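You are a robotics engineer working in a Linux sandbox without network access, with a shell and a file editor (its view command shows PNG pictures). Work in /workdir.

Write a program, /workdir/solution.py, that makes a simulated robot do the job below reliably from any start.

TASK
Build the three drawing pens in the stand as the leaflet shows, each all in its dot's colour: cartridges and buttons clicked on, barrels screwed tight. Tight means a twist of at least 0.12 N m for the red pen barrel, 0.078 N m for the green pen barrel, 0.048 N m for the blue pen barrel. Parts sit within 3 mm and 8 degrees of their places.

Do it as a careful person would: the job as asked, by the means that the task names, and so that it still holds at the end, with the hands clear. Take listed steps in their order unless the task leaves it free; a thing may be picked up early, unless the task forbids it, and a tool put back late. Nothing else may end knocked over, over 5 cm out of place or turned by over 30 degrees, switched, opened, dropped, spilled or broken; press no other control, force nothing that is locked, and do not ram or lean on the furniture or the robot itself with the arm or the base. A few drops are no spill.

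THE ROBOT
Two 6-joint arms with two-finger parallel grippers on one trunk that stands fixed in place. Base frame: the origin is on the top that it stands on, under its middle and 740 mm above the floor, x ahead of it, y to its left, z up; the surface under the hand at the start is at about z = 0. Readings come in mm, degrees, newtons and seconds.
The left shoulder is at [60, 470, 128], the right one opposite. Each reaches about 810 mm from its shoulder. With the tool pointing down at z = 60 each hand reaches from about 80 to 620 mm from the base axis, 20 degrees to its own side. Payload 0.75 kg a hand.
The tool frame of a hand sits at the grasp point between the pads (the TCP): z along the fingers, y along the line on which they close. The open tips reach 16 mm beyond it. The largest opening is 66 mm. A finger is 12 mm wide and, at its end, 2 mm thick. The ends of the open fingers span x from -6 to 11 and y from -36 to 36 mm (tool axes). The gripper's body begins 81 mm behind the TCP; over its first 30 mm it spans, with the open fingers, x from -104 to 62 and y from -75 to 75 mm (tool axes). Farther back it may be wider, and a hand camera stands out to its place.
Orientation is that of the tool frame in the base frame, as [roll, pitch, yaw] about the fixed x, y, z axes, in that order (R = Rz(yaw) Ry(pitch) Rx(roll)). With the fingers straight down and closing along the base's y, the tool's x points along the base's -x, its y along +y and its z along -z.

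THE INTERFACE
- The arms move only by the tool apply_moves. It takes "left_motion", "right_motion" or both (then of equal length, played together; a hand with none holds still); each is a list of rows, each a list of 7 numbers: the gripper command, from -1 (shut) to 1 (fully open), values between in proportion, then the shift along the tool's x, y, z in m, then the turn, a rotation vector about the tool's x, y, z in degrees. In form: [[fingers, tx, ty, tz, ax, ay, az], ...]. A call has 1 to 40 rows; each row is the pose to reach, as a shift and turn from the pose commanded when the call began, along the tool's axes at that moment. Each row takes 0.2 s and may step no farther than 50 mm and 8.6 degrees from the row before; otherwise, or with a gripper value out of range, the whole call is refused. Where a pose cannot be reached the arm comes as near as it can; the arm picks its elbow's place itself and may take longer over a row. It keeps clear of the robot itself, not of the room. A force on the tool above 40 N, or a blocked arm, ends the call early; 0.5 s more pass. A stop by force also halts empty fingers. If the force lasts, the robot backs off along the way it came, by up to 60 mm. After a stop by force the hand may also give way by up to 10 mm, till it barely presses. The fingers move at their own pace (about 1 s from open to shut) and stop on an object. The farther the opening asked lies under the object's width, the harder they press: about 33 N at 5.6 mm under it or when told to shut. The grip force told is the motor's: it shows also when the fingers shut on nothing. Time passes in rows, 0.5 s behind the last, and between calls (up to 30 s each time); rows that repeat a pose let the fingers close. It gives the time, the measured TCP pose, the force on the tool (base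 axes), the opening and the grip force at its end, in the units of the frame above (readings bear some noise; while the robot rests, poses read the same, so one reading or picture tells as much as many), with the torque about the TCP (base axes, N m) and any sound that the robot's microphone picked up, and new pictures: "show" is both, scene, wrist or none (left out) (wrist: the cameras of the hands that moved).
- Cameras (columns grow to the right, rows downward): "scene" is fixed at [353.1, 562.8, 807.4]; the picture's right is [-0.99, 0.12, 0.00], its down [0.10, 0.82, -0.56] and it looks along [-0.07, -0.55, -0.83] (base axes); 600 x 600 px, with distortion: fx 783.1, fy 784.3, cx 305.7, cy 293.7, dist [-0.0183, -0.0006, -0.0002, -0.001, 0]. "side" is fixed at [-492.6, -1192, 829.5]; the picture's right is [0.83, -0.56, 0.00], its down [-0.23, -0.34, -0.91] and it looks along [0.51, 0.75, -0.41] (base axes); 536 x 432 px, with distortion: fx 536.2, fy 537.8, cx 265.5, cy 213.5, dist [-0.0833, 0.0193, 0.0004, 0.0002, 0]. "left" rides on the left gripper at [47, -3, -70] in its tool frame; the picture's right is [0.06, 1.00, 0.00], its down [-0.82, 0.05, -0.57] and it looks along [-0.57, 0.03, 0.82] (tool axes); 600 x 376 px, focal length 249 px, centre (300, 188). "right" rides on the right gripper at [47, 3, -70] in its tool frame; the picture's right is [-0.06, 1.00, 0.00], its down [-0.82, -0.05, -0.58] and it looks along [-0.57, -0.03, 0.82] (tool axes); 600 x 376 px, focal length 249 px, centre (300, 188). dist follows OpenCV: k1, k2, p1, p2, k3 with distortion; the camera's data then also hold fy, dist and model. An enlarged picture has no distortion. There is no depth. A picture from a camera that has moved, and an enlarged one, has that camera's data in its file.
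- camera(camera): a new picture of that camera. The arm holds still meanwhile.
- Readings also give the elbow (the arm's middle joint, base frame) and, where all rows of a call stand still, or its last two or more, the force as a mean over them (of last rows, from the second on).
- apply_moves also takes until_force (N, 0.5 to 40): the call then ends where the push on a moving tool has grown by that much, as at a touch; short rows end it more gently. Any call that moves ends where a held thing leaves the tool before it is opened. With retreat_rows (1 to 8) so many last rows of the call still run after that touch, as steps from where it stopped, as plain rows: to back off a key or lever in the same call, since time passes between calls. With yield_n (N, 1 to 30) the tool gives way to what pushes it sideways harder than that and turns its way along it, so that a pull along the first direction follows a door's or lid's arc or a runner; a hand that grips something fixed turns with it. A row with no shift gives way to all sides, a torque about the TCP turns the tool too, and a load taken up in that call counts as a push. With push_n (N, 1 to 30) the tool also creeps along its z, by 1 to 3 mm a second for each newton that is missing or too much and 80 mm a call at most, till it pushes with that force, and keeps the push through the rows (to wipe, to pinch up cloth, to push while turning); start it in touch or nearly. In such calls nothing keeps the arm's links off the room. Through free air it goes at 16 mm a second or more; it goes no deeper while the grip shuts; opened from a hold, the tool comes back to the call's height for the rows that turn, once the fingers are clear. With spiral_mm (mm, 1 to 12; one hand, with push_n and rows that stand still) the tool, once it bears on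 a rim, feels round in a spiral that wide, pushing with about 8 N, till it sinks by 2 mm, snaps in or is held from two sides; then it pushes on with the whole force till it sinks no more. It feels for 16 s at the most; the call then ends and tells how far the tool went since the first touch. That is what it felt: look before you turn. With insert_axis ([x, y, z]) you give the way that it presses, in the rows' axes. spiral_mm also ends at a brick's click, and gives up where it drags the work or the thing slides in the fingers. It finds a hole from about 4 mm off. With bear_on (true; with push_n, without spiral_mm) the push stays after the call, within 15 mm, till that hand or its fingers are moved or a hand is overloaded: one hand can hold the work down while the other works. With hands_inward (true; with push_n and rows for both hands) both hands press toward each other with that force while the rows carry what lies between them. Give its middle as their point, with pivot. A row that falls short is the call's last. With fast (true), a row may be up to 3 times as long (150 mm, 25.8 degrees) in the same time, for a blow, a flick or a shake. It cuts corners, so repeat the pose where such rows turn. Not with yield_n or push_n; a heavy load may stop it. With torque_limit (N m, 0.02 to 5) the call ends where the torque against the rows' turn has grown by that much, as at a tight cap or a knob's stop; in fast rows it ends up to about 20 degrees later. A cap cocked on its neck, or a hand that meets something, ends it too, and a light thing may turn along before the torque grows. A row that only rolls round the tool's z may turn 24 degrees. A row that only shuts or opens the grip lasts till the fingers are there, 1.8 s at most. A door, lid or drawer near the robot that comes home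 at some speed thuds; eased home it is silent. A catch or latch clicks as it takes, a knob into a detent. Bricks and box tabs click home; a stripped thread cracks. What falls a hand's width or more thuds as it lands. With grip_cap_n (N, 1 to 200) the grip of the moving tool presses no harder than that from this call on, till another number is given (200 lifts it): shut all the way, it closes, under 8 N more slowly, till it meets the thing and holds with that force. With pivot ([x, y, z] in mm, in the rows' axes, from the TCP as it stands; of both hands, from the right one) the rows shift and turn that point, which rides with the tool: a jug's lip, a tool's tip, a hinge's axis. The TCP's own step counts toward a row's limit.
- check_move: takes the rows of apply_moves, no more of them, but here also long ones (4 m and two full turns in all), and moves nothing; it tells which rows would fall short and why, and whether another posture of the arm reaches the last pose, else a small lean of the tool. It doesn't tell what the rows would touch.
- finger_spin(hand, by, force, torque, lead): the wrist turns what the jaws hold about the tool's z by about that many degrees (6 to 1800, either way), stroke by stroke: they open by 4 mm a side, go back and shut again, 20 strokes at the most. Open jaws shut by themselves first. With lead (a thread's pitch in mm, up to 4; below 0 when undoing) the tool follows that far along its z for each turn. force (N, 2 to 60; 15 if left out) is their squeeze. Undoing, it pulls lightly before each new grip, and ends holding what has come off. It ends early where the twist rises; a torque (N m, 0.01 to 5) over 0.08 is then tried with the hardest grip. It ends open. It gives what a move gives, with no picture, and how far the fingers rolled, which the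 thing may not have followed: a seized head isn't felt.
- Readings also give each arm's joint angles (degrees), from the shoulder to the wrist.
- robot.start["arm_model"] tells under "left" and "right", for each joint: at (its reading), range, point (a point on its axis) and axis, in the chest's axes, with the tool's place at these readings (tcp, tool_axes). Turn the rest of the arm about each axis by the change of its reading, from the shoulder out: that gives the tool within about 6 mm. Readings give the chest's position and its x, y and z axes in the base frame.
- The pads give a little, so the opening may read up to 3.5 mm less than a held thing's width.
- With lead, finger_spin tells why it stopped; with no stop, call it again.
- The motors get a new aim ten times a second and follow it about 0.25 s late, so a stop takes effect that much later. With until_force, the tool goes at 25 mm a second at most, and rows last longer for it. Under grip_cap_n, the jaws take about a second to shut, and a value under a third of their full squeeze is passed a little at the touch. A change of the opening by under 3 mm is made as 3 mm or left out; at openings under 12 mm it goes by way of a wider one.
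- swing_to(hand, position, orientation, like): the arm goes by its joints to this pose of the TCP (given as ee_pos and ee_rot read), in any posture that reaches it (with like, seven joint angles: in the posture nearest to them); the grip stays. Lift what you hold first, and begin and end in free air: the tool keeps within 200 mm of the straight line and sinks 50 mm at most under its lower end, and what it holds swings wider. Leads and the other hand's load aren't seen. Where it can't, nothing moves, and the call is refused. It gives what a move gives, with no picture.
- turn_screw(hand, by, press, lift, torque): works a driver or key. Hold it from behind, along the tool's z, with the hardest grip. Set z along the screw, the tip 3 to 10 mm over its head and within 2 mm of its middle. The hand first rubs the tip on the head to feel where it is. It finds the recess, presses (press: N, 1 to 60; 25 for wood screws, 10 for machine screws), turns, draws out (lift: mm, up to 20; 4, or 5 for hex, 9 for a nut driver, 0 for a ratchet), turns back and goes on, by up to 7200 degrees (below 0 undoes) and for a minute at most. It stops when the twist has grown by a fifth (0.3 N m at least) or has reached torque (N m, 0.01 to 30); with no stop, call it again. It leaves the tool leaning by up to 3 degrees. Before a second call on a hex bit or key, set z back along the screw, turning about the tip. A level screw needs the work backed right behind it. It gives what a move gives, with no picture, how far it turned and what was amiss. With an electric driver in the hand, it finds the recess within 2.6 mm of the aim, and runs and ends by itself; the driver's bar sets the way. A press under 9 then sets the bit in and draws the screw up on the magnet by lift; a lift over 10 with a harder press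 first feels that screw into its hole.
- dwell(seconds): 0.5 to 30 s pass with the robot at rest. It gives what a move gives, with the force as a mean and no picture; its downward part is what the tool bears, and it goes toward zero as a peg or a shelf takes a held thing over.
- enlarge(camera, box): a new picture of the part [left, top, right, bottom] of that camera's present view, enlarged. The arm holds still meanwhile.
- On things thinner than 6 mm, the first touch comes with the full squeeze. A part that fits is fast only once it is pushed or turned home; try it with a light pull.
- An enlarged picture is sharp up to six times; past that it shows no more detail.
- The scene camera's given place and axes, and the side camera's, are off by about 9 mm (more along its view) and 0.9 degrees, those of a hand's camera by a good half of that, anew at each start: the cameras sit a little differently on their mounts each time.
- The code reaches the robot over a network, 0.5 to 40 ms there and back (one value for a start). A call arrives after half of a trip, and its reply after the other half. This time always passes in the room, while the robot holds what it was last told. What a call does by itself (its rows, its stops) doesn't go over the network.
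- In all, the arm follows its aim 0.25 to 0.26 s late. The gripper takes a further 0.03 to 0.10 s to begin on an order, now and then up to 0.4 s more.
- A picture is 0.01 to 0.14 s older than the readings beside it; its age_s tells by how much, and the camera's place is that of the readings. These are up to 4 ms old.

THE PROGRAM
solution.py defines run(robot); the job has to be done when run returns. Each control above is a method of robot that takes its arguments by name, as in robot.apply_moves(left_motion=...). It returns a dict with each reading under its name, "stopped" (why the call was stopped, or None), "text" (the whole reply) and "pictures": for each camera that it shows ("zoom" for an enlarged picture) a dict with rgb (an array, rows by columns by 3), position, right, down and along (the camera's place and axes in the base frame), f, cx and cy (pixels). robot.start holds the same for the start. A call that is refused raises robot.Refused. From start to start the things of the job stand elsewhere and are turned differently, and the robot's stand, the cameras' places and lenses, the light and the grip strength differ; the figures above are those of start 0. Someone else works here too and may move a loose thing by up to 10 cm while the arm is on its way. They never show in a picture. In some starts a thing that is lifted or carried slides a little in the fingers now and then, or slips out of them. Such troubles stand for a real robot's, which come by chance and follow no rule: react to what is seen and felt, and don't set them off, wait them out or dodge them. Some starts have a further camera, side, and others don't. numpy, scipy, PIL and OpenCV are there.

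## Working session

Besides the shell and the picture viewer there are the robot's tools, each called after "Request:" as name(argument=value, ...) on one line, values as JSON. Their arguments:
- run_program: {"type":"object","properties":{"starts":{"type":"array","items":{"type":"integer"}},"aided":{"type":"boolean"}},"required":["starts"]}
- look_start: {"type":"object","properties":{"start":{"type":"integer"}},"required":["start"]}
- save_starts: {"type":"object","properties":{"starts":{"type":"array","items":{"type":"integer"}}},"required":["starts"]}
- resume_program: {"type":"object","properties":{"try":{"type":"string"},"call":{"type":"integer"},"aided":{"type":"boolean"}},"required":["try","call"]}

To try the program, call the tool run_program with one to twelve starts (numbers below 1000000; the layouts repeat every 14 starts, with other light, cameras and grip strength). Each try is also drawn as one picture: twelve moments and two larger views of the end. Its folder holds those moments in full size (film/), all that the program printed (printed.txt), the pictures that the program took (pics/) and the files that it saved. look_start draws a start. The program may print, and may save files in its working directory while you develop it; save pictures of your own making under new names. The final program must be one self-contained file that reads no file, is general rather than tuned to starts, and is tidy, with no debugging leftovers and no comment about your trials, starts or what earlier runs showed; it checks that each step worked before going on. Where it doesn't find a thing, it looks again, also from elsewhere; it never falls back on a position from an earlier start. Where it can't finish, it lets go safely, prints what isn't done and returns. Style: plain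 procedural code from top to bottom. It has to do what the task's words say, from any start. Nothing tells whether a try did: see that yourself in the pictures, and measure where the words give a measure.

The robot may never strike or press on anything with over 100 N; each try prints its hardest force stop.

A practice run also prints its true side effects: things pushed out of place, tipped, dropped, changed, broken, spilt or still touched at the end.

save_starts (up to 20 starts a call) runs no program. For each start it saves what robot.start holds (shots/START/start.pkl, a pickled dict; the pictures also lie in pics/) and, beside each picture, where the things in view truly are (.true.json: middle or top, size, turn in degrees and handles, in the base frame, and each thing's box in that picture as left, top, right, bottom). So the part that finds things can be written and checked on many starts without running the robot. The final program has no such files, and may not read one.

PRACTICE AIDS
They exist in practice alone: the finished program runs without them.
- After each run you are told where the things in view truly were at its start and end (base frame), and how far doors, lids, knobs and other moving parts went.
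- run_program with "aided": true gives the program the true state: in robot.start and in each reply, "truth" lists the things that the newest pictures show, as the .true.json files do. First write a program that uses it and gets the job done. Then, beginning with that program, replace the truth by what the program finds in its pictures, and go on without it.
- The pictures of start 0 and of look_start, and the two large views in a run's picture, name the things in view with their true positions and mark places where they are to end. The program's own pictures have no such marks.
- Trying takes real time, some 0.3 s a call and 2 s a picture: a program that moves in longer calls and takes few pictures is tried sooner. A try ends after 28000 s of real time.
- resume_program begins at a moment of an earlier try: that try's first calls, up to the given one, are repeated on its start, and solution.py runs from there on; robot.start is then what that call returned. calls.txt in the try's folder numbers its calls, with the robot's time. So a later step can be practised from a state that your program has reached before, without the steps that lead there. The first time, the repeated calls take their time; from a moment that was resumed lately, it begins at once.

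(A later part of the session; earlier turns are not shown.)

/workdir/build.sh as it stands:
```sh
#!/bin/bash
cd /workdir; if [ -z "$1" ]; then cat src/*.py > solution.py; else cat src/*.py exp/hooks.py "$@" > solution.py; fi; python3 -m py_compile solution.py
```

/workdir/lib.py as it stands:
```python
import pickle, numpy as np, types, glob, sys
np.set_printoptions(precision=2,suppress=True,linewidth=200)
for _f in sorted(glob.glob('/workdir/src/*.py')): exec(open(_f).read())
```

```bash
cd /workdir && cat src/e_plan.py && cat exp/hooks.py && cat exp/s1.py && cat off.py
```

```text
# ---------------------------------------------------------------- planning grips

RISE = 45.0


def hold(shape, tilt, height, on_floor):
    """The tool's pose in a part's frame; on a lying part the fingers end short of the floor."""
    slant = np.radians(tilt)
    depth = 6.0
    if on_floor:
        depth = min(depth, (shape.rest - 1.6 - 5.1 * abs(np.cos(slant))) / max(abs(np.sin(slant)), 0.01))
    return frame((0, 0, height)) @ pitch(180 + tilt) @ frame((-PAD_X, 0, depth - FINGER_TIP[2]))


def gape(shape):
    return 2 * shape.radius + 9


def merit(arm, pose, shape, boxes, rise=RISE):
    """How well the hand can come straight down to the pose: up to 0 with room all round, or None."""
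    q = joints_for(arm, pose, 1.0)
    above = None if q is None else joints_for(arm, raised(pose, rise), 1.0)
    if above is None or np.abs(above - q).max() > 45:
        return None
    balls = arm_balls(arm, q, gape(shape)) + (0, 0, 3, 0)
    balls[2 * len(FINGER_BALLS):, 3] += 4
    room = gaps(balls, boxes).min()
    if room < 1.2:
        return None
    spare = np.minimum(np.minimum(q, above) - JOINT_LOW, JOINT_HIGH - np.maximum(q, above)) * (1, 1, 0.4, 1, 0.6, 2)
    return -max(0.0, 3.6 - room) * 3 - max(0.0, 12 - spare.min()) / 4


def best_of(options):
    return max((option for option in options if option.merit is not None), key=lambda o: o.merit, default=None)


def ways_to_take(arm, part, pose, grip, boxes, rolls):
    """The best of the grip's turns about the part's axis."""
    options = []
    for roll in rolls:
        value = merit(arm, pose @ spin(roll) @ grip, part.shape, boxes)
        slant = abs((pose @ spin(roll) @ grip)[2, 1]) if is_lying(pose) else 0.0
        options.append(Record(grip=spin(roll) @ grip, merit=None if value is None else value - 8 * slant))
    return best_of(options)


def level_rolls(pose, slants):
    """Turns about a lying part's axis that leave both fingers about level."""
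    level = np.degrees(np.arctan2(pose[2, 1], pose[2, 0]))
    return [level + half + slant for half in (0, 180) for slant in slants]


def ways_to_build_in(part, on_floor, boxes):
    """Each arm and grip that can bring the part into its place, with the best of the turns it may have there."""
    shape, found = part.shape, []
    turns = range(30, 390, 60) if shape is NIB else range(0, 360, 10)
    for arm, tilt, height in itertools.product(job.arms, shape.tilts, shape.heights):
        grip = hold(shape, tilt, height, on_floor)
        seats = [seat_of(part) @ spin(turn) for turn in turns]
        best = best_of(Record(seat=seat, merit=merit(arm, seat @ grip, shape, boxes, shape.lead_in + 18))
                       for seat in seats)
        if best is not None:
            cost = abs(tilt) / 40 + (tilt < 0) + 0.3 * (height != shape.heights[0])
            found.append(Record(arm=arm, grip=grip, target=best.seat @ grip, merit=best.merit - cost))
    return found


def plan_move(part):
    """How to take the part to its place; failing that, to a free spot from where that can be done."""
    shape, pose, boxes = part.shape, part.pose, obstacles([part])
    direct = []
    for way in ways_to_build_in(part, is_lying(pose), boxes):
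        rolls = level_rolls(pose, (0,)) if is_lying(pose) else range(0, 360, 10)
        take = ways_to_take(way.arm, part, pose, way.grip, boxes, rolls)
        if take is not None:
            direct.append(Record(arm=way.arm, grip=take.grip, target=way.target, merit=way.merit + take.merit,
                                 final=True))
    best = best_of(direct)
    if best is not None and best.merit > -5:
        return best
    return plan_detour(part, boxes) or best


def plan_detour(part, boxes):
    shape, pose = part.shape, part.pose
    takes = []
    for arm, tilt, height in itertools.product(job.arms, range(-165, 180, 15), shape.spare_heights):
        grip = hold(shape, tilt, height, True)
        rolls = level_rolls(pose, (0, -10, 10, -20, 20)) if is_lying(pose) else range(0, 360, 20)
        take = ways_to_take(arm, part, pose, grip, boxes, rolls) if 30 < abs(tilt) < 150 else None
        if take is not None:
            cost = abs(abs(tilt) - 90) / 30 + 0.5 * (height != shape.spare_heights[0])
            takes.append(Record(arm=arm, grip=take.grip, plain=grip, merit=take.merit - cost))
    takes.sort(key=lambda take: -take.merit)
    finals = sorted(ways_to_build_in(part, True, boxes), key=lambda way: -way.merit)[:4]
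    spots = []
    for x, y, heading in itertools.product((-100, -125), range(-300, 301, 50), range(0, 360, 20)):
        spot = lying(shape, (x, y), heading)
        body = np.c_[carry(spot, np.outer(np.linspace(shape.low, shape.high, 5), (0, 0, 1))) + (0, 0, 14),
                     np.full(5, 20)]
        if gaps(body, boxes).min() > 0:
            again = best_of(Record(merit=take and take.merit + way.merit) for way in finals
                            for take in [ways_to_take(way.arm, part, spot, way.grip, boxes, (0, 180))])
            if again is not None:
                spots.append(Record(pose=spot, merit=again.merit - abs(y - seat_of(part)[1, 3]) / 300))
    spots.sort(key=lambda spot: -spot.merit)
    plans = []
    for take in takes[:12]:
        for spot in spots[:60]:
            if plans and take.merit + spot.merit < best_of(plans).merit:
                break
            put = ways_to_take(take.arm, part, spot.pose, take.plain, boxes, (0, 180))
            if put is not None:
                plans.append(Record(arm=take.arm, grip=take.grip, target=spot.pose @ put.grip, final=False,
                                    merit=take.merit + spot.merit + put.merit))
    return best_of(plans)




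# ======== development hooks
import pickle as _pk, time as _tm, traceback as _tb, os as _os
np.set_printoptions(precision=2,suppress=True,linewidth=200)
class _Rec:
    def __init__(s,robot): s._r=robot; s.start=robot.start; s.Refused=robot.Refused; s.n=0; s.last=robot.start; s.t=0; s.truth={}
    def __getattr__(s,name):
        def f(**k):
            r=getattr(s._r,name)(**k); s.n+=1; s.t=r.get('time_s',s.t)
            if r.get('pictures') and 'truth' in r: s.truth={t['name']:t for t in r['truth']}
            if 'time_s' in r: s.last=r
            extra=[l for l in r['text'].split('\n') if not l.startswith(('left_','right_','chest','time_s','left joints','right joints','stopped in')) and name!='enlarge']
            if extra or r['stopped']: print('   [%d t%.0f %s]'%(s.n,s.t,name),(r['stopped'] or '')[:110],extra)
            return r
        return f
def dbg(*a): print('[%d t%.0f]'%(job.robot.n,job.robot.t),*a,flush=True)
def save_state(tag):
    d={k:v for k,v in job.__dict__.items() if k!='robot'}
    _pk.dump(d,open('state_%s.pkl'%tag,'wb'))
def load_state(robot,path):
    job.__dict__.update(_pk.load(open(path,'rb'))); job.robot=_Rec(robot)
    for p in job.parts.values(): p.shape=[s for s in SHAPES if s.kind==p.shape.kind][0]
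def setup(robot):
    job.robot=_Rec(robot); job.stand=np.eye(4)
    job.parts={(c,s.kind):Record(colour=c,shape=s,name=c+' '+s.kind,pose=None,last_seen=None,begun=False,done=False) for s in SHAPES for c in COLOURS}
    job.arms=[make_arm(s) for s in ('left','right')]
    for arm in job.arms[::-1]: follow(arm,[np.r_[arm.q[0],PARK[1:]],PARK])
    find_stand()
    for arm in job.arms:
        learn_arm(arm); dbg(arm.side,len(arm.sightings),arm.errors); park(arm)
def slim(view): return Record(**{**view.__dict__,'layers':{},'rgb':cv2.imencode('.png',view.rgb)[1]})
def keep(tag,**k):
    _pk.dump(dict(k,parts={n:Record(**{**p.__dict__,'shape':p.shape.kind}) for n,p in job.parts.items()},order=job.order,
                  loads=[a.held and ((a.held[0].colour,a.held[0].shape.kind),a.held[1],tool_pose(a)) for a in job.arms],truth=job.robot.truth),open('k%04d_%s.pkl'%(job.robot.n,tag),'wb'))
def brief(fit):
    if not hasattr(fit,'part'): return 'nothing'
    P=fit.pose; return '%s mid %s head %.0f tilt %.0f score %.0f share %.2f'%(fit.part.name,np.round(middle_of(fit.part.shape,P),1),bearing(P[:3,2]),angle_between(P[:3,2],np.array([0,0,1.])),fit.score,fit.share)
_fit_resting=fit_resting
def fit_resting(views,guesses):
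    t=_tm.process_time(); fit=_fit_resting(views,guesses)
    keep('rest',views=[slim(v) for v in views],guesses=[((p.colour,p.shape.kind),g) for p,g in guesses])
    dbg('  rest',len(guesses),brief(fit),'cpu %.1f'%(_tm.process_time()-t)); return fit
def run(robot):
    setup(robot); save_state('cal'); dbg('calibrated')
    search(); dbg('missing',[p.name for p in missing()])
    for arm in job.arms: park(arm)
    save_state('found'); dbg('found')
exec(open('/workdir/lib.py').read())
import json,time,os
NM={"nib unit":"nib unit","cartridge":"ink cartridge","barrel":"pen barrel","button":"end button"}
def stand_of(s): s%=14; return np.array([295 if s in(1,5,13) else 345,90 if s==8 else 40,0.])
def truth_of(s): return {t['name']:t for f in glob.glob(f'/workdir/shots/{s%14}/pics/*.true.json') for t in json.load(open(f))['things']}
def load_layout(s):
    st=pickle.load(open(f'/workdir/shots/{s}/start.pkl','rb')); job.robot=types.SimpleNamespace(start=st)
    T=truth_of(s); S=stand_of(s); job.stand=frame(S); job.parts={}; job.order=COLOURS
    job.arms=[make_arm(x) for x in('left','right')]
    for a in job.arms: apply_errors(a,np.zeros(18))
    for sh in SHAPES:
        for c in COLOURS:
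            t=T.get(c+' '+NM[sh.kind]); P=None
            if t:
                C=np.array(t['centre'])-S
                if t['tilt']>45: P=frame(C,(0,0,t['yaw']+180))@pitch(180-t['tilt'] if t['tilt']!=90 else 90)@frame((0,0,-(sh.low+sh.high)/2)); P[2,3]+=-0.5*(sh is NIB)
                else: P=frame((C[0],C[1],t['foot_top_z'][0]))
            job.parts[c,sh.kind]=Record(shape=sh,colour=c,name=c+' '+sh.kind,pose=P,truth=t,last_seen=None,begun=False,done=False)
def load_job(path):
    job.__dict__.update(pickle.load(open(path,'rb')))
    for p in job.parts.values(): p.shape=[s for s in SHAPES if s.kind==p.shape.kind][0]
def load_keep(f):
    d=pickle.load(open(f,'rb')); job.parts=d['parts']; job.order=d['order']
    for p in job.parts.values(): p.shape=[s for s in SHAPES if s.kind==p.shape][0]
    for v in d['views']: v.rgb=cv2.imdecode(v.rgb,1)
    job.arms=[Record(held=l and (job.parts[l[0]],l[1]),T=l and l[2]) for l in d['loads']]
    global tool_pose; tool_pose=lambda arm,q=None: arm.T
    return d
def draw(view,part,pose,text=''):
    im=np.ascontiguousarray(view.rgb[...,::-1])
    if pose is not None:
        loads=[b for a in job.arms if a.held is not None and a.held[0] is not part for b in boxes_round(a.held[0].shape,a.T@a.held[1])]
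        solids=np.vstack([box_planes(obstacles([o for o in job.parts.values() if o.colour==part.colour])),view.hands]+([box_planes(stack(loads))] if loads else []))
        for skin,pts,n in outline(part.shape,pose,view):
            if len(pts):
                W=carry(pose,pts); hid=blocked(view.pose[:3,3],W,solids)
                for p,h in zip(project(view,W),hid): cv2.circle(im,(int((p[0]-.5)*16),int((p[1]-.5)*16)),20,(128,128,128) if h else (255,255,0),-1,cv2.LINE_AA,4)
    cv2.putText(im,text,(4,370),0,.55,(0,0,0),3); cv2.putText(im,text,(4,370),0,.55,(0,255,255),1); return im
def sheet(ims,out='v/a.png',cols=4,w=450):
    ims=[cv2.resize(i,(w,int(w*376/600)),interpolation=cv2.INTER_AREA) for i in ims]; ims+=[ims[0]*0]*(-len(ims)%cols)
    cv2.imwrite(out,np.vstack([np.hstack(ims[i:i+cols]) for i in range(0,len(ims),cols)]))
def brief(fit):
    if not hasattr(fit,'part'): return 'nothing'
    P=fit.pose; return '%s mid %s head %.0f tilt %.0f score %.0f share %.2f'%(fit.part.name,np.round(middle_of(fit.part.shape,P),1),bearing(P[:3,2]),angle_between(P[:3,2],np.array([0,0,1.])),fit.score,fit.share)
```

```bash
cd /workdir && ./build.sh exp/s1.py && cat exp/e9.py && cat lib.py && ls exp
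```

```text
def jac(arm,pt):
    P=lambda q:carry(tool_pose(arm,q),pt)
    return np.array([(P(arm.q+0.01*e)-P(arm.q))/0.01 for e in np.eye(6)]).T
def run(robot):
    load_state(robot,'/workdir/runs/021_start9/state_btn.pkl'); reshape()
    L,R=job.arms; arm=R; part,I=arm.held; S=job.S; Pz=S[:3,3]+(0,0,8); pt=I[:3,3]; E=np.eye(6); cols=[0,3,4]
    P=lambda:carry(tool_pose(arm),pt)
    offs=[(0,0)]*5+[(1,0),(-1,0),(0,1),(0,-1),(1.5,0),(-1.5,0),(0,1.5),(0,-1.5)]+[(0,0)]*6
    for k,off in enumerate(offs):
        g=S[:3,3]+(*off,6); H=frame((*off,6+5))@S@inv(I)
        slide(arm,raised(H,3)); slide(arm,H); qh=joints_for(arm,H)
        for c in range(15):
            J=jac(arm,pt); p=P(); land=p+J[:,1]*(g[2]-p[2])/J[2,1]; e=(g-land)[:2]
            if norm(e)<0.5 or c==14: break
            A=(J-np.outer(J[:,1],J[2]/J[2,1]))[:2,cols]; w=np.array([0.4,1,1])
            d=np.zeros(6); d[cols]=w*(np.linalg.pinv(A*w)@e)
            h=p[2]+J[2]@d-g[2]
            if not 3<h<8: d[1]=(5-h)/J[2,1]
            lead=np.where(np.abs(d)*norm(J,axis=0)>0.15,np.sign(d)*slack(arm.q),0)
            a=arm.q+d+lead; a[[2,5]]=qh[[2,5]]
            send(arm,[a])
        T=tool_pose(arm)@I
        dz=(g[2]-4-P()[2])/J[2,1]; a=arm.q+E[1]*slack(arm.q)[1]; a[[2,5]]=qh[[2,5]]; send(arm,[a+E[1]*dz/2,a+E[1]*dz])
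        dbg(off,'n',c,'hover',T[:3,3]-S[:3,3],T[:2,2]*57.3,'down',P()-S[:3,3],'IN' if P()[2]<137.3 else '')
        if k>=13 and P()[2]<137.3: break
    else: return
    shot(L,Pz,'s0',14)
    push(arm,part,S,I,range(0,25,3)); show(part); shot(L,Pz,'s1',14)
    release(arm); slide(arm,raised(tool_pose(arm),40)); show(part); shot(L,Pz,'s2',14)
import pickle, numpy as np, types, glob, sys
np.set_printoptions(precision=2,suppress=True,linewidth=200)
for _f in sorted(glob.glob('/workdir/src/*.py')): exec(open(_f).read())
calib.py
e1.py
e2.py
e3.py
e4.py
e5.py
e6.py
e7.py
e8.py
e9.py
hooks.py
ph.py
s1.py
steps.py
```

Request:
run_program(starts=[0,1,2,3,4,5,6,7,8,9,10,11])

```text
start 0: the program ran to its end; ended at 313 s after 117 calls; force stops 0; side effects: none; picture: runs/028_start0/film.png
truly, at the start (base frame, mm): red nib unit middle [450.0, 75.0, 20.0], turned 11.0 degrees; green nib unit middle [465.0, 19.0, 20.0], turned 137.0 degrees; blue nib unit middle [239.0, 184.0, 20.0], turned 83.0 degrees; red ink cartridge middle [395.0, 210.0, 40.0], turned -90.0 degrees; red pen barrel middle [395.0, -130.0, 55.0], turned -90.0 degrees; red end button middle [470.0, -221.0, 20.0], turned 113.0 degrees; green ink cartridge middle [395.0, 320.0, 40.0], turned -90.0 degrees; green pen barrel middle [395.0, -185.0, 55.0], turned -90.0 degrees; green end button middle [395.0, -101.0, 20.0], turned 107.0 degrees; blue ink cartridge middle [395.0, 265.0, 40.0], turned -90.0 degrees; blue pen barrel middle [395.0, -240.0, 55.0], turned -90.0 degrees; blue end button middle [432.0, -294.0, 20.0], turned 47.0 degrees; pen stand middle [345.0, 40.0, 30.0], turned -90.0 degrees; pen parts board middle [345.0, 40.0, 19.0], turned -90.0 degrees; drawing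 pen set leaflet middle [610.0, 40.0, 133.0], turned -90.0 degrees
truly, at the end (base frame, mm): red nib unit middle [450.0, 75.0, 20.0], turned 11.0 degrees; green nib unit middle [465.0, 19.0, 20.0], turned 137.0 degrees; blue nib unit middle [239.0, 184.0, 20.0], turned 83.0 degrees; red ink cartridge middle [395.0, 210.0, 40.0], turned -90.0 degrees; red pen barrel middle [395.0, -130.0, 55.0], turned -90.0 degrees; red end button middle [470.0, -221.0, 20.0], turned 113.0 degrees; green ink cartridge middle [395.0, 320.0, 40.0], turned -90.0 degrees; green pen barrel middle [395.0, -185.0, 55.0], turned -90.0 degrees; green end button middle [395.0, -101.0, 20.0], turned 107.0 degrees; blue ink cartridge middle [395.0, 265.0, 40.0], turned -90.0 degrees; blue pen barrel middle [395.0, -240.0, 55.0], turned -90.0 degrees; blue end button middle [432.0, -294.0, 20.0], turned 47.0 degrees
-179 tilt 0 score 54 share 0.89 cpu 0.2
[65 t199]   rest 5 green cartridge mid [  79.7 -269.8   40. ] head 0 tilt 0 score 0 share 0.00 cpu 0.1
[66 t199]   rest 17 blue nib unit mid [-106.6  140.7   19.5] head -97 tilt 89 score 49 share 0.66 cpu 0.3
[69 t205]   rest 10 red cartridge mid [ 50.1 169.7  43.9] head 166 tilt 0 score 49 share 0.92 cpu 0.1
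[70 t205]   rest 7 red button mid [-63.6 454.4   7.5] head 0 tilt 0 score 0 share 0.00 cpu 0.1
[71 t205]   rest 7 red button mid [-45.8 165.4  45. ] head -160 tilt 90 score -17 share 0.23 cpu 0.2
[72 t205]   rest 7 red button mid [-47.3 224.4  45.1] head -155 tilt 90 score -18 share 0.22 cpu 0.2
[73 t205]   rest 7 red button mid [-51.9 277.9  45.1] head -14 tilt 90 score -24 share 0.17 cpu 0.2
[74 t205]   rest 7 red button mid [-241.5  391.     7.5] head 0 tilt 0 score 0 share 0.00 cpu 0.1
[75 t205]   rest 7 red button mid [-80.3 396.5   7.5] head 0 tilt 0 score 0 share 0.00 cpu 0.1
[76 t205]   rest 7 red button mid [-71.5 423.6   7.5] head 0 tilt 0 score 0 share 0.00 cpu 0.1
[77 t205]   rest 7 red button mid [-267.2  378.3    7.2] head 0 tilt 90 score -5 share 0.34 cpu 0.2
[78 t205]   rest 7 red button mid [-85.4 406.1   7.5] head 0 tilt 0 score 0 share 0.00 cpu 0.1
[79 t205]   rest 8 green cartridge mid [ 50.6 278.7  43.9] head 157 tilt 1 score 15 share 0.51 cpu 0.2
[80 t205]   rest 13 blue cartridge mid [ 50.5 223.6  43.9] head 154 tilt 0 score 14 share 0.52 cpu 0.2
[84 t221]   rest 14 red button mid [  64.  -175.8   19. ] head -36 tilt 90 score -13 share 0.07 cpu 0.2
[85 t221]   rest 7 red button mid [  19.4 -133.7   19.5] head 0 tilt 0 score 0 share 0.00 cpu 0.1
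[86 t221]   rest 7 red button mid [ 124.8 -261.3   19.5] head 144 tilt 0 score 65 share 0.93 cpu 0.1
[87 t221]   rest 22 blue barrel mid [  49.8 -280.6   54. ] head 63 tilt 0 score 72 share 0.79 cpu 0.3
[88 t221]   rest 17 blue button mid [  86.8 -334.4   19.1] head 92 tilt 0 score 50 share 0.82 cpu 0.3
[92 t235]   rest 6 green cartridge mid [ 50.3 280.   43.9] head -90 tilt 0 score 9 share 0.50 cpu 0.2
[93 t235]   rest 3 blue cartridge mid [ 49.1 225.   42.6] head -14 tilt 3 score 19 share 0.68 cpu 0.1
[96 t241]   rest 6 green barrel mid [  49.8 -225.4   53.8] head 71 tilt 0 score 124 share 0.90 cpu 0.2
[106 t271]   rest 4 green cartridge mid [ 50.1 280.1  44. ] head -113 tilt 0 score 10 share 0.49 cpu 0.1
[115 t301]   rest 3 green cartridge mid [ 49.9 284.1  41.4] head -93 tilt 10 score 33 share 0.87 cpu 0.1
[115 t301] missing []
[117 t313] found

start 1: the program ran to its end; ended at 393 s after 144 calls; force stops 0; side effects: none; picture: runs/028_start1/film.png
truly, at the start (base frame, mm): red nib unit middle [389.0, 254.0, 20.0], turned -163.0 degrees; green nib unit middle [424.0, 36.0, 20.0], turned -122.0 degrees; blue nib unit middle [337.0, 396.0, 8.0], turned -124.0 degrees; red ink cartridge middle [345.0, 210.0, 40.0], turned -90.0 degrees; red pen barrel middle [345.0, -130.0, 55.0], turned -90.0 degrees; red end button middle [387.0, -243.0, 20.0], turned 93.0 degrees; green ink cartridge middle [345.0, 320.0, 40.0], turned -90.0 degrees; green pen barrel middle [345.0, -185.0, 55.0], turned -90.0 degrees; green end button middle [366.0, -34.0, 20.0], turned 45.0 degrees; blue ink cartridge middle [345.0, 265.0, 40.0], turned -90.0 degrees; blue pen barrel middle [345.0, -240.0, 55.0], turned -90.0 degrees; blue end button middle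 [205.0, -112.0, 20.0], turned 12.0 degrees
truly, at the end (base frame, mm): red nib unit middle [389.0, 254.0, 20.0], turned -163.0 degrees; green nib unit middle [424.0, 36.0, 20.0], turned -122.0 degrees; blue nib unit middle [337.0, 396.0, 8.0], turned -124.0 degrees; red ink cartridge middle [345.0, 210.0, 40.0], turned -90.0 degrees; red pen barrel middle [345.0, -130.0, 55.0], turned -90.0 degrees; red end button middle [387.0, -243.0, 20.0], turned 93.0 degrees; green ink cartridge middle [345.0, 320.0, 40.0], turned -90.0 degrees; green pen barrel middle [345.0, -185.0, 55.0], turned -90.0 degrees; green end button middle [366.0, -34.0, 20.0], turned 45.0 degrees; blue ink cartridge middle [345.0, 265.0, 40.0], turned -90.0 degrees; blue pen barrel middle [345.0, -240.0, 55.0], turned -90.0 degrees; blue end button middle [205.0, -112.0, 20.0], turned 12.0 degrees
21]   rest 2 red cartridge mid [-53.8 239.6  66. ] head 25 tilt 0 score -46 share 0.07 cpu 0.1
[85 t221]   rest 2 red cartridge mid [-306.5  214.4   28. ] head 0 tilt 0 score 0 share 0.00 cpu 0.1
[86 t221]   rest 2 red cartridge mid [-350.2  208.2   28. ] head 0 tilt 0 score 0 share 0.00 cpu 0.1
[87 t221]   rest 2 red cartridge mid [-388.7  194.4   28. ] head 0 tilt 0 score 0 share 0.00 cpu 0.1
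[88 t221]   rest 2 red cartridge mid [117.6 141.   40. ] head 0 tilt 0 score 0 share 0.00 cpu 0.1
[89 t221]   rest 2 red cartridge mid [-265.4  217.4   28. ] head 0 tilt 0 score 0 share 0.00 cpu 0.1
[90 t221]   rest 2 red cartridge mid [-359.4  196.6   28. ] head 0 tilt 0 score 0 share 0.00 cpu 0.1
[91 t221]   rest 2 red cartridge mid [54.8 67.2 40. ] head 0 tilt 0 score 0 share 0.00 cpu 0.1
[92 t221]   rest 4 green cartridge mid [ 53.5 277.6  43. ] head 149 tilt 11 score 39 share 0.81 cpu 0.2
[93 t221]   rest 16 blue cartridge mid [ 61.1 214.1  34.5] head 144 tilt 90 score 14 share 0.60 cpu 0.3
[97 t236]   rest 2 red cartridge mid [  -9.3 -340.6   28. ] head 57 tilt 0 score -12 share 0.04 cpu 0.1
[101 t251]   rest 1 red cartridge mid [ 22.3 199.1  40. ] head 0 tilt 0 score -75 share 0.00 cpu 0.0
[102 t251]   rest 4 red cartridge mid [ 63.7 168.9  34.5] head 176 tilt 90 score 14 share 0.78 cpu 0.1
[103 t251]   rest 2 red cartridge mid [26.6 99.9 24.5] head -179 tilt 90 score -40 share 0.09 cpu 0.1
[104 t251]   rest 2 red cartridge mid [-60.8 216.6  66. ] head 137 tilt 0 score -53 share 0.10 cpu 0.1
[105 t251]   rest 2 red cartridge mid [-60.7 168.3  66. ] head 101 tilt 0 score -32 share 0.17 cpu 0.1
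[106 t251]   rest 3 red cartridge mid [ 50.  169.8  44. ] head -84 tilt 0 score 2 share 0.38 cpu 0.1
[107 t251]   rest 2 red cartridge mid [-27.9  98.   24.5] head 169 tilt 90 score -40 share 0.10 cpu 0.1
[108 t251]   rest 2 red cartridge mid [-308.3  -38.    28. ] head -123 tilt 0 score -95 share 0.06 cpu 0.1
[109 t251]   rest 16 blue cartridge mid [ 50.3 224.7  43.8] head 111 tilt 1 score 23 share 0.56 cpu 0.3
[116 t276]   rest 4 red cartridge mid [ 54.2 166.9  39. ] head -12 tilt 1 score 70 share 0.93 cpu 0.2
[117 t276]   rest 8 blue nib unit mid [ 39.4 357.3   7. ] head 148 tilt 86 score 84 share 0.74 cpu 0.3
[126 t310]   rest 4 blue cartridge mid [ 49.7 225.4  43.9] head -87 tilt 1 score 14 share 0.53 cpu 0.2
[143 t387]   rest 3 blue cartridge mid [ 50.3 225.5  43.9] head -128 tilt 0 score 10 share 0.50 cpu 0.1
[143 t387] missing ['blue cartridge']
[144 t393] found

start 2: the program ran to its end; ended at 294 s after 112 calls; force stops 0; side effects: none; picture: runs/028_start2/film.png
truly, at the start (base frame, mm): red nib unit middle [432.0, 145.0, 20.0], turned -61.0 degrees; green nib unit middle [444.0, -8.0, 20.0], turned -52.0 degrees; blue nib unit middle [358.0, 292.0, 20.0], turned -102.0 degrees; red ink cartridge middle [395.0, 210.0, 40.0], turned -90.0 degrees; red pen barrel middle [395.0, -130.0, 55.0], turned -90.0 degrees; red end button middle [438.0, -284.0, 20.0], turned -98.0 degrees; green ink cartridge middle [395.0, 320.0, 40.0], turned -90.0 degrees; green pen barrel middle [395.0, -185.0, 55.0], turned -90.0 degrees; green end button middle [448.0, -54.0, 20.0], turned -60.0 degrees; blue ink cartridge middle [395.0, 265.0, 40.0], turned -90.0 degrees; blue pen barrel middle [395.0, -240.0, 55.0], turned -90.0 degrees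; blue end button middle [349.0, -242.0, 20.0], turned -50.0 degrees
truly, at the end (base frame, mm): red nib unit middle [432.0, 145.0, 20.0], turned -61.0 degrees; green nib unit middle [444.0, -8.0, 20.0], turned -52.0 degrees; blue nib unit middle [358.0, 292.0, 20.0], turned -102.0 degrees; red ink cartridge middle [395.0, 210.0, 40.0], turned -90.0 degrees; red pen barrel middle [395.0, -130.0, 55.0], turned -90.0 degrees; red end button middle [438.0, -284.0, 20.0], turned -98.0 degrees; green ink cartridge middle [395.0, 320.0, 40.0], turned -90.0 degrees; green pen barrel middle [395.0, -185.0, 55.0], turned -90.0 degrees; green end button middle [448.0, -54.0, 20.0], turned -60.0 degrees; blue ink cartridge middle [395.0, 265.0, 40.0], turned -90.0 degrees; blue pen barrel middle [395.0, -240.0, 55.0], turned -90.0 degrees; blue end button middle [349.0, -242.0, 20.0], turned -50.0 degrees
136 tilt 0 score 13 share 0.49 cpu 0.4
[59 t166]   rest 17 blue nib unit mid [ 13.3 256.1  19.2] head 77 tilt 92 score 52 share 0.61 cpu 0.3
[60 t166]   rest 22 blue button mid [ 72.2 242.3  19.6] head 124 tilt 0 score 8 share 0.50 cpu 0.3
[63 t174]   rest 18 red barrel mid [ 78.8 225.3  19. ] head -148 tilt 90 score 0 share 0.00 cpu 0.2
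[64 t174]   rest 17 red button mid [  48.7 -169.5   41. ] head 151 tilt 90 score 18 share 0.82 cpu 0.2
[65 t174]   rest 3 red barrel mid [ 89.1 249.4  19. ] head -155 tilt 90 score 0 share 0.00 cpu 0.1
[66 t174]   rest 3 red barrel mid [ 68.8 239.8  19. ] head 60 tilt 90 score 0 share 0.00 cpu 0.1
[67 t174]   rest 3 red barrel mid [ 87.3 265.7  19. ] head 54 tilt 90 score 0 share 0.00 cpu 0.1
[68 t174]   rest 2 red barrel mid [ 2.5 56.1 54.9] head -2 tilt 90 score -74 share 0.08 cpu 0.1
[69 t174]   rest 2 red barrel mid [ 3.7 56.1 55. ] head -2 tilt 90 score -73 share 0.09 cpu 0.1
[70 t174]   rest 3 red barrel mid [ 70.5 258.3  19. ] head 48 tilt 90 score 0 share 0.00 cpu 0.1
[71 t174]   rest 18 green nib unit mid [ 97.1 -45.   19.1] head 132 tilt 87 score 60 share 0.64 cpu 0.3
[72 t174]   rest 11 green button mid [103.2 -93.4  19.1] head -157 tilt 0 score 53 share 0.88 cpu 0.1
[73 t174]   rest 11 blue button mid [   3.8 -280.9   18.7] head 122 tilt 89 score 62 share 0.83 cpu 0.2
[74 t174]   rest 6 blue cartridge mid [  51.2 -287.7   38.5] head 127 tilt 90 score 0 share 0.00 cpu 0.1
[78 t192]   rest 3 red barrel mid [  50.6 -170.3   54.1] head 134 tilt 1 score 38 share 0.61 cpu 0.1
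[79 t192]   rest 8 blue barrel mid [  50.  -280.4   54. ] head 82 tilt 0 score 70 share 0.77 cpu 0.2
[83 t203]   rest 8 green cartridge mid [ 74.3 263.6  16.4] head -34 tilt 90 score 22 share 0.68 cpu 0.2
[84 t203]   rest 4 blue cartridge mid [ 63.9 211.3  34.4] head 134 tilt 90 score 21 share 0.59 cpu 0.1
[88 t214]   rest 3 green barrel mid [  49.9 -224.8   53.8] head 118 tilt 0 score 12 share 0.48 cpu 0.2
[94 t233]   rest 4 green barrel mid [ 76.  294.1  19. ] head 22 tilt 90 score -38 share 0.14 cpu 0.2
[95 t233]   rest 4 blue cartridge mid [ 49.8 225.5  43.9] head -84 tilt 1 score 12 share 0.50 cpu 0.1
[105 t273]   rest 3 green barrel mid [ 76.9 304.4  18.9] head 38 tilt 90 score 6 share 0.44 cpu 0.2
[106 t273]   rest 3 blue cartridge mid [ 52.2 225.6  41.6] head 74 tilt 1 score 56 share 0.75 cpu 0.1
[111 t289]   rest 3 green barrel mid [  50.2 -224.8   53.9] head 167 tilt 0 score 68 share 0.81 cpu 0.2
[111 t289] missing []
[112 t294] found

start 3: the program ran to its end; ended at 275 s after 212 calls; force stops 0; side effects: none; picture: runs/028_start3/film.png
truly, at the start (base frame, mm): red nib unit middle [416.0, 100.0, 20.0], turned 135.0 degrees; green nib unit middle [339.0, 174.0, 20.0], turned 11.0 degrees; blue nib unit middle [222.0, 320.0, 20.0], turned 57.0 degrees; red ink cartridge middle [395.0, 210.0, 40.0], turned -90.0 degrees; red pen barrel middle [395.0, -130.0, 55.0], turned -90.0 degrees; red end button middle [413.0, -286.0, 20.0], turned 52.0 degrees; green ink cartridge middle [395.0, 320.0, 40.0], turned -90.0 degrees; green pen barrel middle [395.0, -185.0, 55.0], turned -90.0 degrees; green end button middle [337.0, -171.0, 20.0], turned -13.0 degrees; blue ink cartridge middle [395.0, 265.0, 40.0], turned -90.0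 degrees; blue pen barrel middle [395.0, -240.0, 55.0], turned -90.0 degrees; blue end button middle [237.0, -260.0, 20.0], turned -31.0 degrees
truly, at the end (base frame, mm): red nib unit middle [416.0, 100.0, 20.0], turned 135.0 degrees; green nib unit middle [339.0, 174.0, 20.0], turned 11.0 degrees; blue nib unit middle [222.0, 320.0, 20.0], turned 57.0 degrees; red ink cartridge middle [395.0, 210.0, 40.0], turned -90.0 degrees; red pen barrel middle [395.0, -130.0, 55.0], turned -90.0 degrees; red end button middle [413.0, -286.0, 20.0], turned 52.0 degrees; green ink cartridge middle [395.0, 320.0, 40.0], turned -90.0 degrees; green pen barrel middle [395.0, -185.0, 55.0], turned -90.0 degrees; green end button middle [337.0, -171.0, 20.0], turned -13.0 degrees; blue ink cartridge middle [395.0, 265.0, 40.0], turned -90.0 degrees; blue pen barrel middle [395.0, -240.0, 55.0], turned -90.0 degrees; blue end button middle [237.0, -260.0, 20.0], turned -31.0 degrees
e 0 share 0.00 cpu 0.1
[185 t246]   rest 2 red cartridge mid [ 10.6 -79.5  76. ] head 0 tilt 0 score 0 share 0.00 cpu 0.1
[186 t246]   rest 2 red cartridge mid [-106.1   10.    40. ] head 0 tilt 0 score 0 share 0.00 cpu 0.1
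[187 t246]   rest 3 red cartridge mid [  48.4 -166.8   44. ] head 117 tilt 0 score -7 share 0.21 cpu 0.1
[188 t246]   rest 2 red cartridge mid [-243.1 -462.2   28. ] head 0 tilt 0 score 0 share 0.00 cpu 0.1
[189 t246]   rest 2 red cartridge mid [-70.5 -58.8  40. ] head 0 tilt 0 score 0 share 0.00 cpu 0.1
[190 t246]   rest 2 red cartridge mid [-84.4 -12.8  40. ] head 0 tilt 0 score 0 share 0.00 cpu 0.1
[191 t246]   rest 2 red cartridge mid [ -76.8 -416.4   28. ] head 0 tilt 0 score 0 share 0.00 cpu 0.1
[192 t246]   rest 1 red cartridge mid [  2.9 -92.9  52.5] head 137 tilt 90 score 0 share 0.00 cpu 0.0
[193 t246]   rest 2 red cartridge mid [-178.6 -529.    28. ] head 0 tilt 0 score 0 share 0.00 cpu 0.1
[194 t246]   rest 2 red cartridge mid [ -51.1 -107.1   40. ] head 0 tilt 0 score 0 share 0.00 cpu 0.1
[195 t246]   rest 2 red cartridge mid [-122.5  -45.5   40. ] head 0 tilt 0 score 0 share 0.00 cpu 0.1
[196 t246]   rest 3 red cartridge mid [  50.4 -164.8   44. ] head 121 tilt 0 score 3 share 0.42 cpu 0.1
[197 t246]   rest 2 red cartridge mid [ -29.8 -129.    40. ] head 0 tilt 0 score 0 share 0.00 cpu 0.1
[198 t246]   rest 2 red cartridge mid [-45.1 -67.5  16.5] head 50 tilt 90 score 0 share 0.00 cpu 0.1
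[199 t246]   rest 3 red cartridge mid [-45.2 -61.5  40. ] head 0 tilt 0 score 0 share 0.00 cpu 0.1
[200 t246]   rest 3 red cartridge mid [-49.3 -68.7  40. ] head 0 tilt 0 score 0 share 0.00 cpu 0.1
[201 t246]   rest 2 red cartridge mid [   4.5 -117.1   40. ] head 0 tilt 0 score 0 share 0.00 cpu 0.1
[202 t246]   rest 2 red cartridge mid [-160.5 -421.8   28. ] head 0 tilt 0 score 0 share 0.00 cpu 0.1
[203 t246]   rest 2 red cartridge mid [-219.7 -470.7   28. ] head 0 tilt 0 score 0 share 0.00 cpu 0.1
[204 t246]   rest 2 red cartridge mid [-106.4  -51.9   40. ] head 0 tilt 0 score 0 share 0.00 cpu 0.1
[205 t246]   rest 2 red cartridge mid [-114.8  -45.7   40. ] head 0 tilt 0 score 0 share 0.00 cpu 0.1
[206 t246]   rest 2 red cartridge mid [-117.1  -51.3   40. ] head 0 tilt 0 score 0 share 0.00 cpu 0.1
[207 t246]   rest 2 red cartridge mid [-117.7  -38.5   40. ] head 0 tilt 0 score 0 share 0.00 cpu 0.1
[210 t261]   rest 3 red cartridge mid [ 50.  170.2  43.8] head -152 tilt 0 score 61 share 0.93 cpu 0.1
[210 t261] missing []
[212 t275] found

start 4: the program ran to its end; ended at 371 s after 136 calls; force stops 0; side effects: none; picture: runs/028_start4/film.png
truly, at the start (base frame, mm): red nib unit middle [350.0, 223.0, 20.0], turned -5.0 degrees; green nib unit middle [424.0, 237.0, 20.0], turned -105.0 degrees; blue nib unit middle [363.0, 330.0, 20.0], turned 47.0 degrees; red ink cartridge middle [395.0, 210.0, 40.0], turned -90.0 degrees; red pen barrel middle [395.0, -130.0, 55.0], turned -90.0 degrees; red end button middle [236.0, -217.0, 20.0], turned 10.0 degrees; green ink cartridge middle [395.0, 320.0, 40.0], turned -90.0 degrees; green pen barrel middle [395.0, -185.0, 55.0], turned -90.0 degrees; green end button middle [412.0, 71.0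, 20.0], turned 78.0 degrees; blue ink cartridge middle [395.0, 265.0, 40.0], turned -90.0 degrees; blue pen barrel middle [395.0, -240.0, 55.0], turned -90.0 degrees; blue end button middle [412.0, -289.0, 20.0], turned 96.0 degrees; pen stand middle [345.0, 40.0, 30.0], turned -90.0 degrees; pen parts board middle [345.0, 40.0, 19.0], turned -90.0 degrees
truly, at the end (base frame, mm): red nib unit middle [350.0, 223.0, 20.0], turned -5.0 degrees; green nib unit middle [424.0, 237.0, 20.0], turned -105.0 degrees; blue nib unit middle [363.0, 330.0, 20.0], turned 47.0 degrees; red ink cartridge middle [395.0, 210.0, 40.0], turned -90.0 degrees; red pen barrel middle [395.0, -130.0, 55.0], turned -90.0 degrees; red end button middle [236.0, -217.0, 20.0], turned 10.0 degrees; green ink cartridge middle [395.0, 320.0, 40.0], turned -90.0 degrees; green pen barrel middle [395.0, -185.0, 55.0], turned -90.0 degrees; green end button middle [412.0, 71.0, 20.0], turned 78.0 degrees; blue ink cartridge middle [395.0, 265.0, 40.0], turned -90.0 degrees; blue pen barrel middle [395.0, -240.0, 55.0], turned -90.0 degrees; blue end button middle [412.0, -289.0, 20.0], turned 96.0 degrees
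7 22.1 50. ] head 0 tilt 0 score 0 share 0.00 cpu 0.1
[73 t198]   rest 9 red barrel mid [ 77. 416.  38.] head 0 tilt 0 score 0 share 0.00 cpu 0.1
[74 t198]   rest 9 red barrel mid [ 72.9 436.   38. ] head 0 tilt 0 score 0 share 0.00 cpu 0.1
[75 t198]   rest 17 red barrel mid [158.2 -28.4   7. ] head 154 tilt 90 score 0 share 0.00 cpu 0.2
[76 t198]   rest 9 red barrel mid [ 21.6 387.9  38. ] head 0 tilt 0 score 0 share 0.00 cpu 0.1
[77 t198]   rest 9 red button mid [-48.6 170.3  45.5] head -171 tilt 0 score -22 share 0.16 cpu 0.2
[78 t198]   rest 9 red button mid [-234.4  332.8    7. ] head 10 tilt 90 score -63 share 0.02 cpu 0.2
[79 t198]   rest 9 red barrel mid [95.3  5.8 50. ] head 0 tilt 0 score 0 share 0.00 cpu 0.1
[80 t198]   rest 9 red barrel mid [ 61.2 440.6  38. ] head 0 tilt 0 score 0 share 0.00 cpu 0.2
[81 t198]   rest 9 red barrel mid [ 17.8 365.9  38. ] head 0 tilt 0 score 0 share 0.00 cpu 0.1
[82 t198]   rest 9 red barrel mid [ 51.8 411.6  38. ] head 0 tilt 0 score 0 share 0.00 cpu 0.1
[83 t198]   rest 9 red barrel mid [ 64.6 402.   38. ] head 0 tilt 0 score 0 share 0.00 cpu 0.1
[84 t198]   rest 20 green nib unit mid [ 78.9 200.9  19.3] head 73 tilt 92 score 72 share 0.83 cpu 0.3
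[85 t198]   rest 22 green cartridge mid [ 49.2 279.5  43.9] head 136 tilt 0 score 14 share 0.51 cpu 0.2
[86 t198]   rest 34 blue cartridge mid [ 48.9 224.8  43.9] head 126 tilt 0 score 12 share 0.50 cpu 0.3
[87 t198]   rest 17 blue nib unit mid [ 20.  286.6  19.5] head 48 tilt 90 score 0 share 0.00 cpu 0.2
[91 t217]   rest 10 red barrel mid [  50.1 -169.8   54.2] head 169 tilt 0 score 72 share 0.81 cpu 0.2
[92 t217]   rest 7 red button mid [-108.7 -256.9   19.7] head 177 tilt 0 score 72 share 0.84 cpu 0.2
[93 t217]   rest 11 green button mid [66.9 30.8 18.8] head -98 tilt 89 score 74 share 0.94 cpu 0.2
[94 t217]   rest 19 blue barrel mid [  50.3 -279.8   54. ] head -153 tilt 0 score 46 share 0.68 cpu 0.3
[95 t217]   rest 15 blue button mid [  67.  -328.8   19.3] head 124 tilt 0 score 58 share 0.90 cpu 0.3
[99 t232]   rest 8 blue nib unit mid [ 16.1 287.5  19.4] head -133 tilt 90 score 27 share 0.61 cpu 0.3
[106 t261]   rest 8 green cartridge mid [ 58.2 274.4  34.3] head -37 tilt 90 score 19 share 0.50 cpu 0.2
[107 t261]   rest 4 blue cartridge mid [ 60.2 214.7  34.3] head 133 tilt 90 score 22 share 0.61 cpu 0.1
[126 t332]   rest 7 green barrel mid [  50.4 -226.1   53.9] head 92 tilt 1 score 63 share 0.64 cpu 0.2
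[135 t367] missing ['green cartridge']
[136 t371] found

start 5: the program ran to its end; ended at 375 s after 153 calls; force stops 0; side effects: none; picture: runs/028_start5/film.png
truly, at the start (base frame, mm): red nib unit middle [388.0, 34.0, 20.0], turned -1.0 degrees; green nib unit middle [286.0, 217.0, 20.0], turned -142.0 degrees; blue nib unit middle [233.0, 356.0, 20.0], turned 148.0 degrees; red ink cartridge middle [345.0, 210.0, 40.0], turned -90.0 degrees; red pen barrel middle [345.0, -130.0, 55.0], turned -90.0 degrees; red end button middle [430.0, -255.0, 20.0], turned -173.0 degrees; green ink cartridge middle [345.0, 320.0, 40.0], turned -90.0 degrees; green pen barrel middle [345.0, -185.0, 55.0], turned -90.0 degrees; green end button middle [294.0, 166.0, 20.0], turned -116.0 degrees; blue ink cartridge middle [345.0, 265.0, 40.0], turned -90.0 degrees; blue pen barrel middle [345.0, -240.0, 55.0], turned -90.0 degrees; blue end button middle [397.0, -198.0, 20.0], turned -90.0 degrees
truly, at the end (base frame, mm): red nib unit middle [388.0, 34.0, 20.0], turned -1.0 degrees; green nib unit middle [286.0, 217.0, 20.0], turned -142.0 degrees; blue nib unit middle [233.0, 356.0, 20.0], turned 148.0 degrees; red ink cartridge middle [345.0, 210.0, 40.0], turned -90.0 degrees; red pen barrel middle [345.0, -130.0, 55.0], turned -90.0 degrees; red end button middle [430.0, -255.0, 20.0], turned -173.0 degrees; green ink cartridge middle [345.0, 320.0, 40.0], turned -90.0 degrees; green pen barrel middle [345.0, -185.0, 55.0], turned -90.0 degrees; green end button middle [294.0, 166.0, 20.0], turned -116.0 degrees; blue ink cartridge middle [345.0, 265.0, 40.0], turned -90.0 degrees; blue pen barrel middle [345.0, -240.0, 55.0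], turned -90.0 degrees; blue end button middle [397.0, -198.0, 20.0], turned -90.0 degrees
1.    -7.3    7.5] head -156 tilt 90 score 0 share 0.00 cpu 0.2
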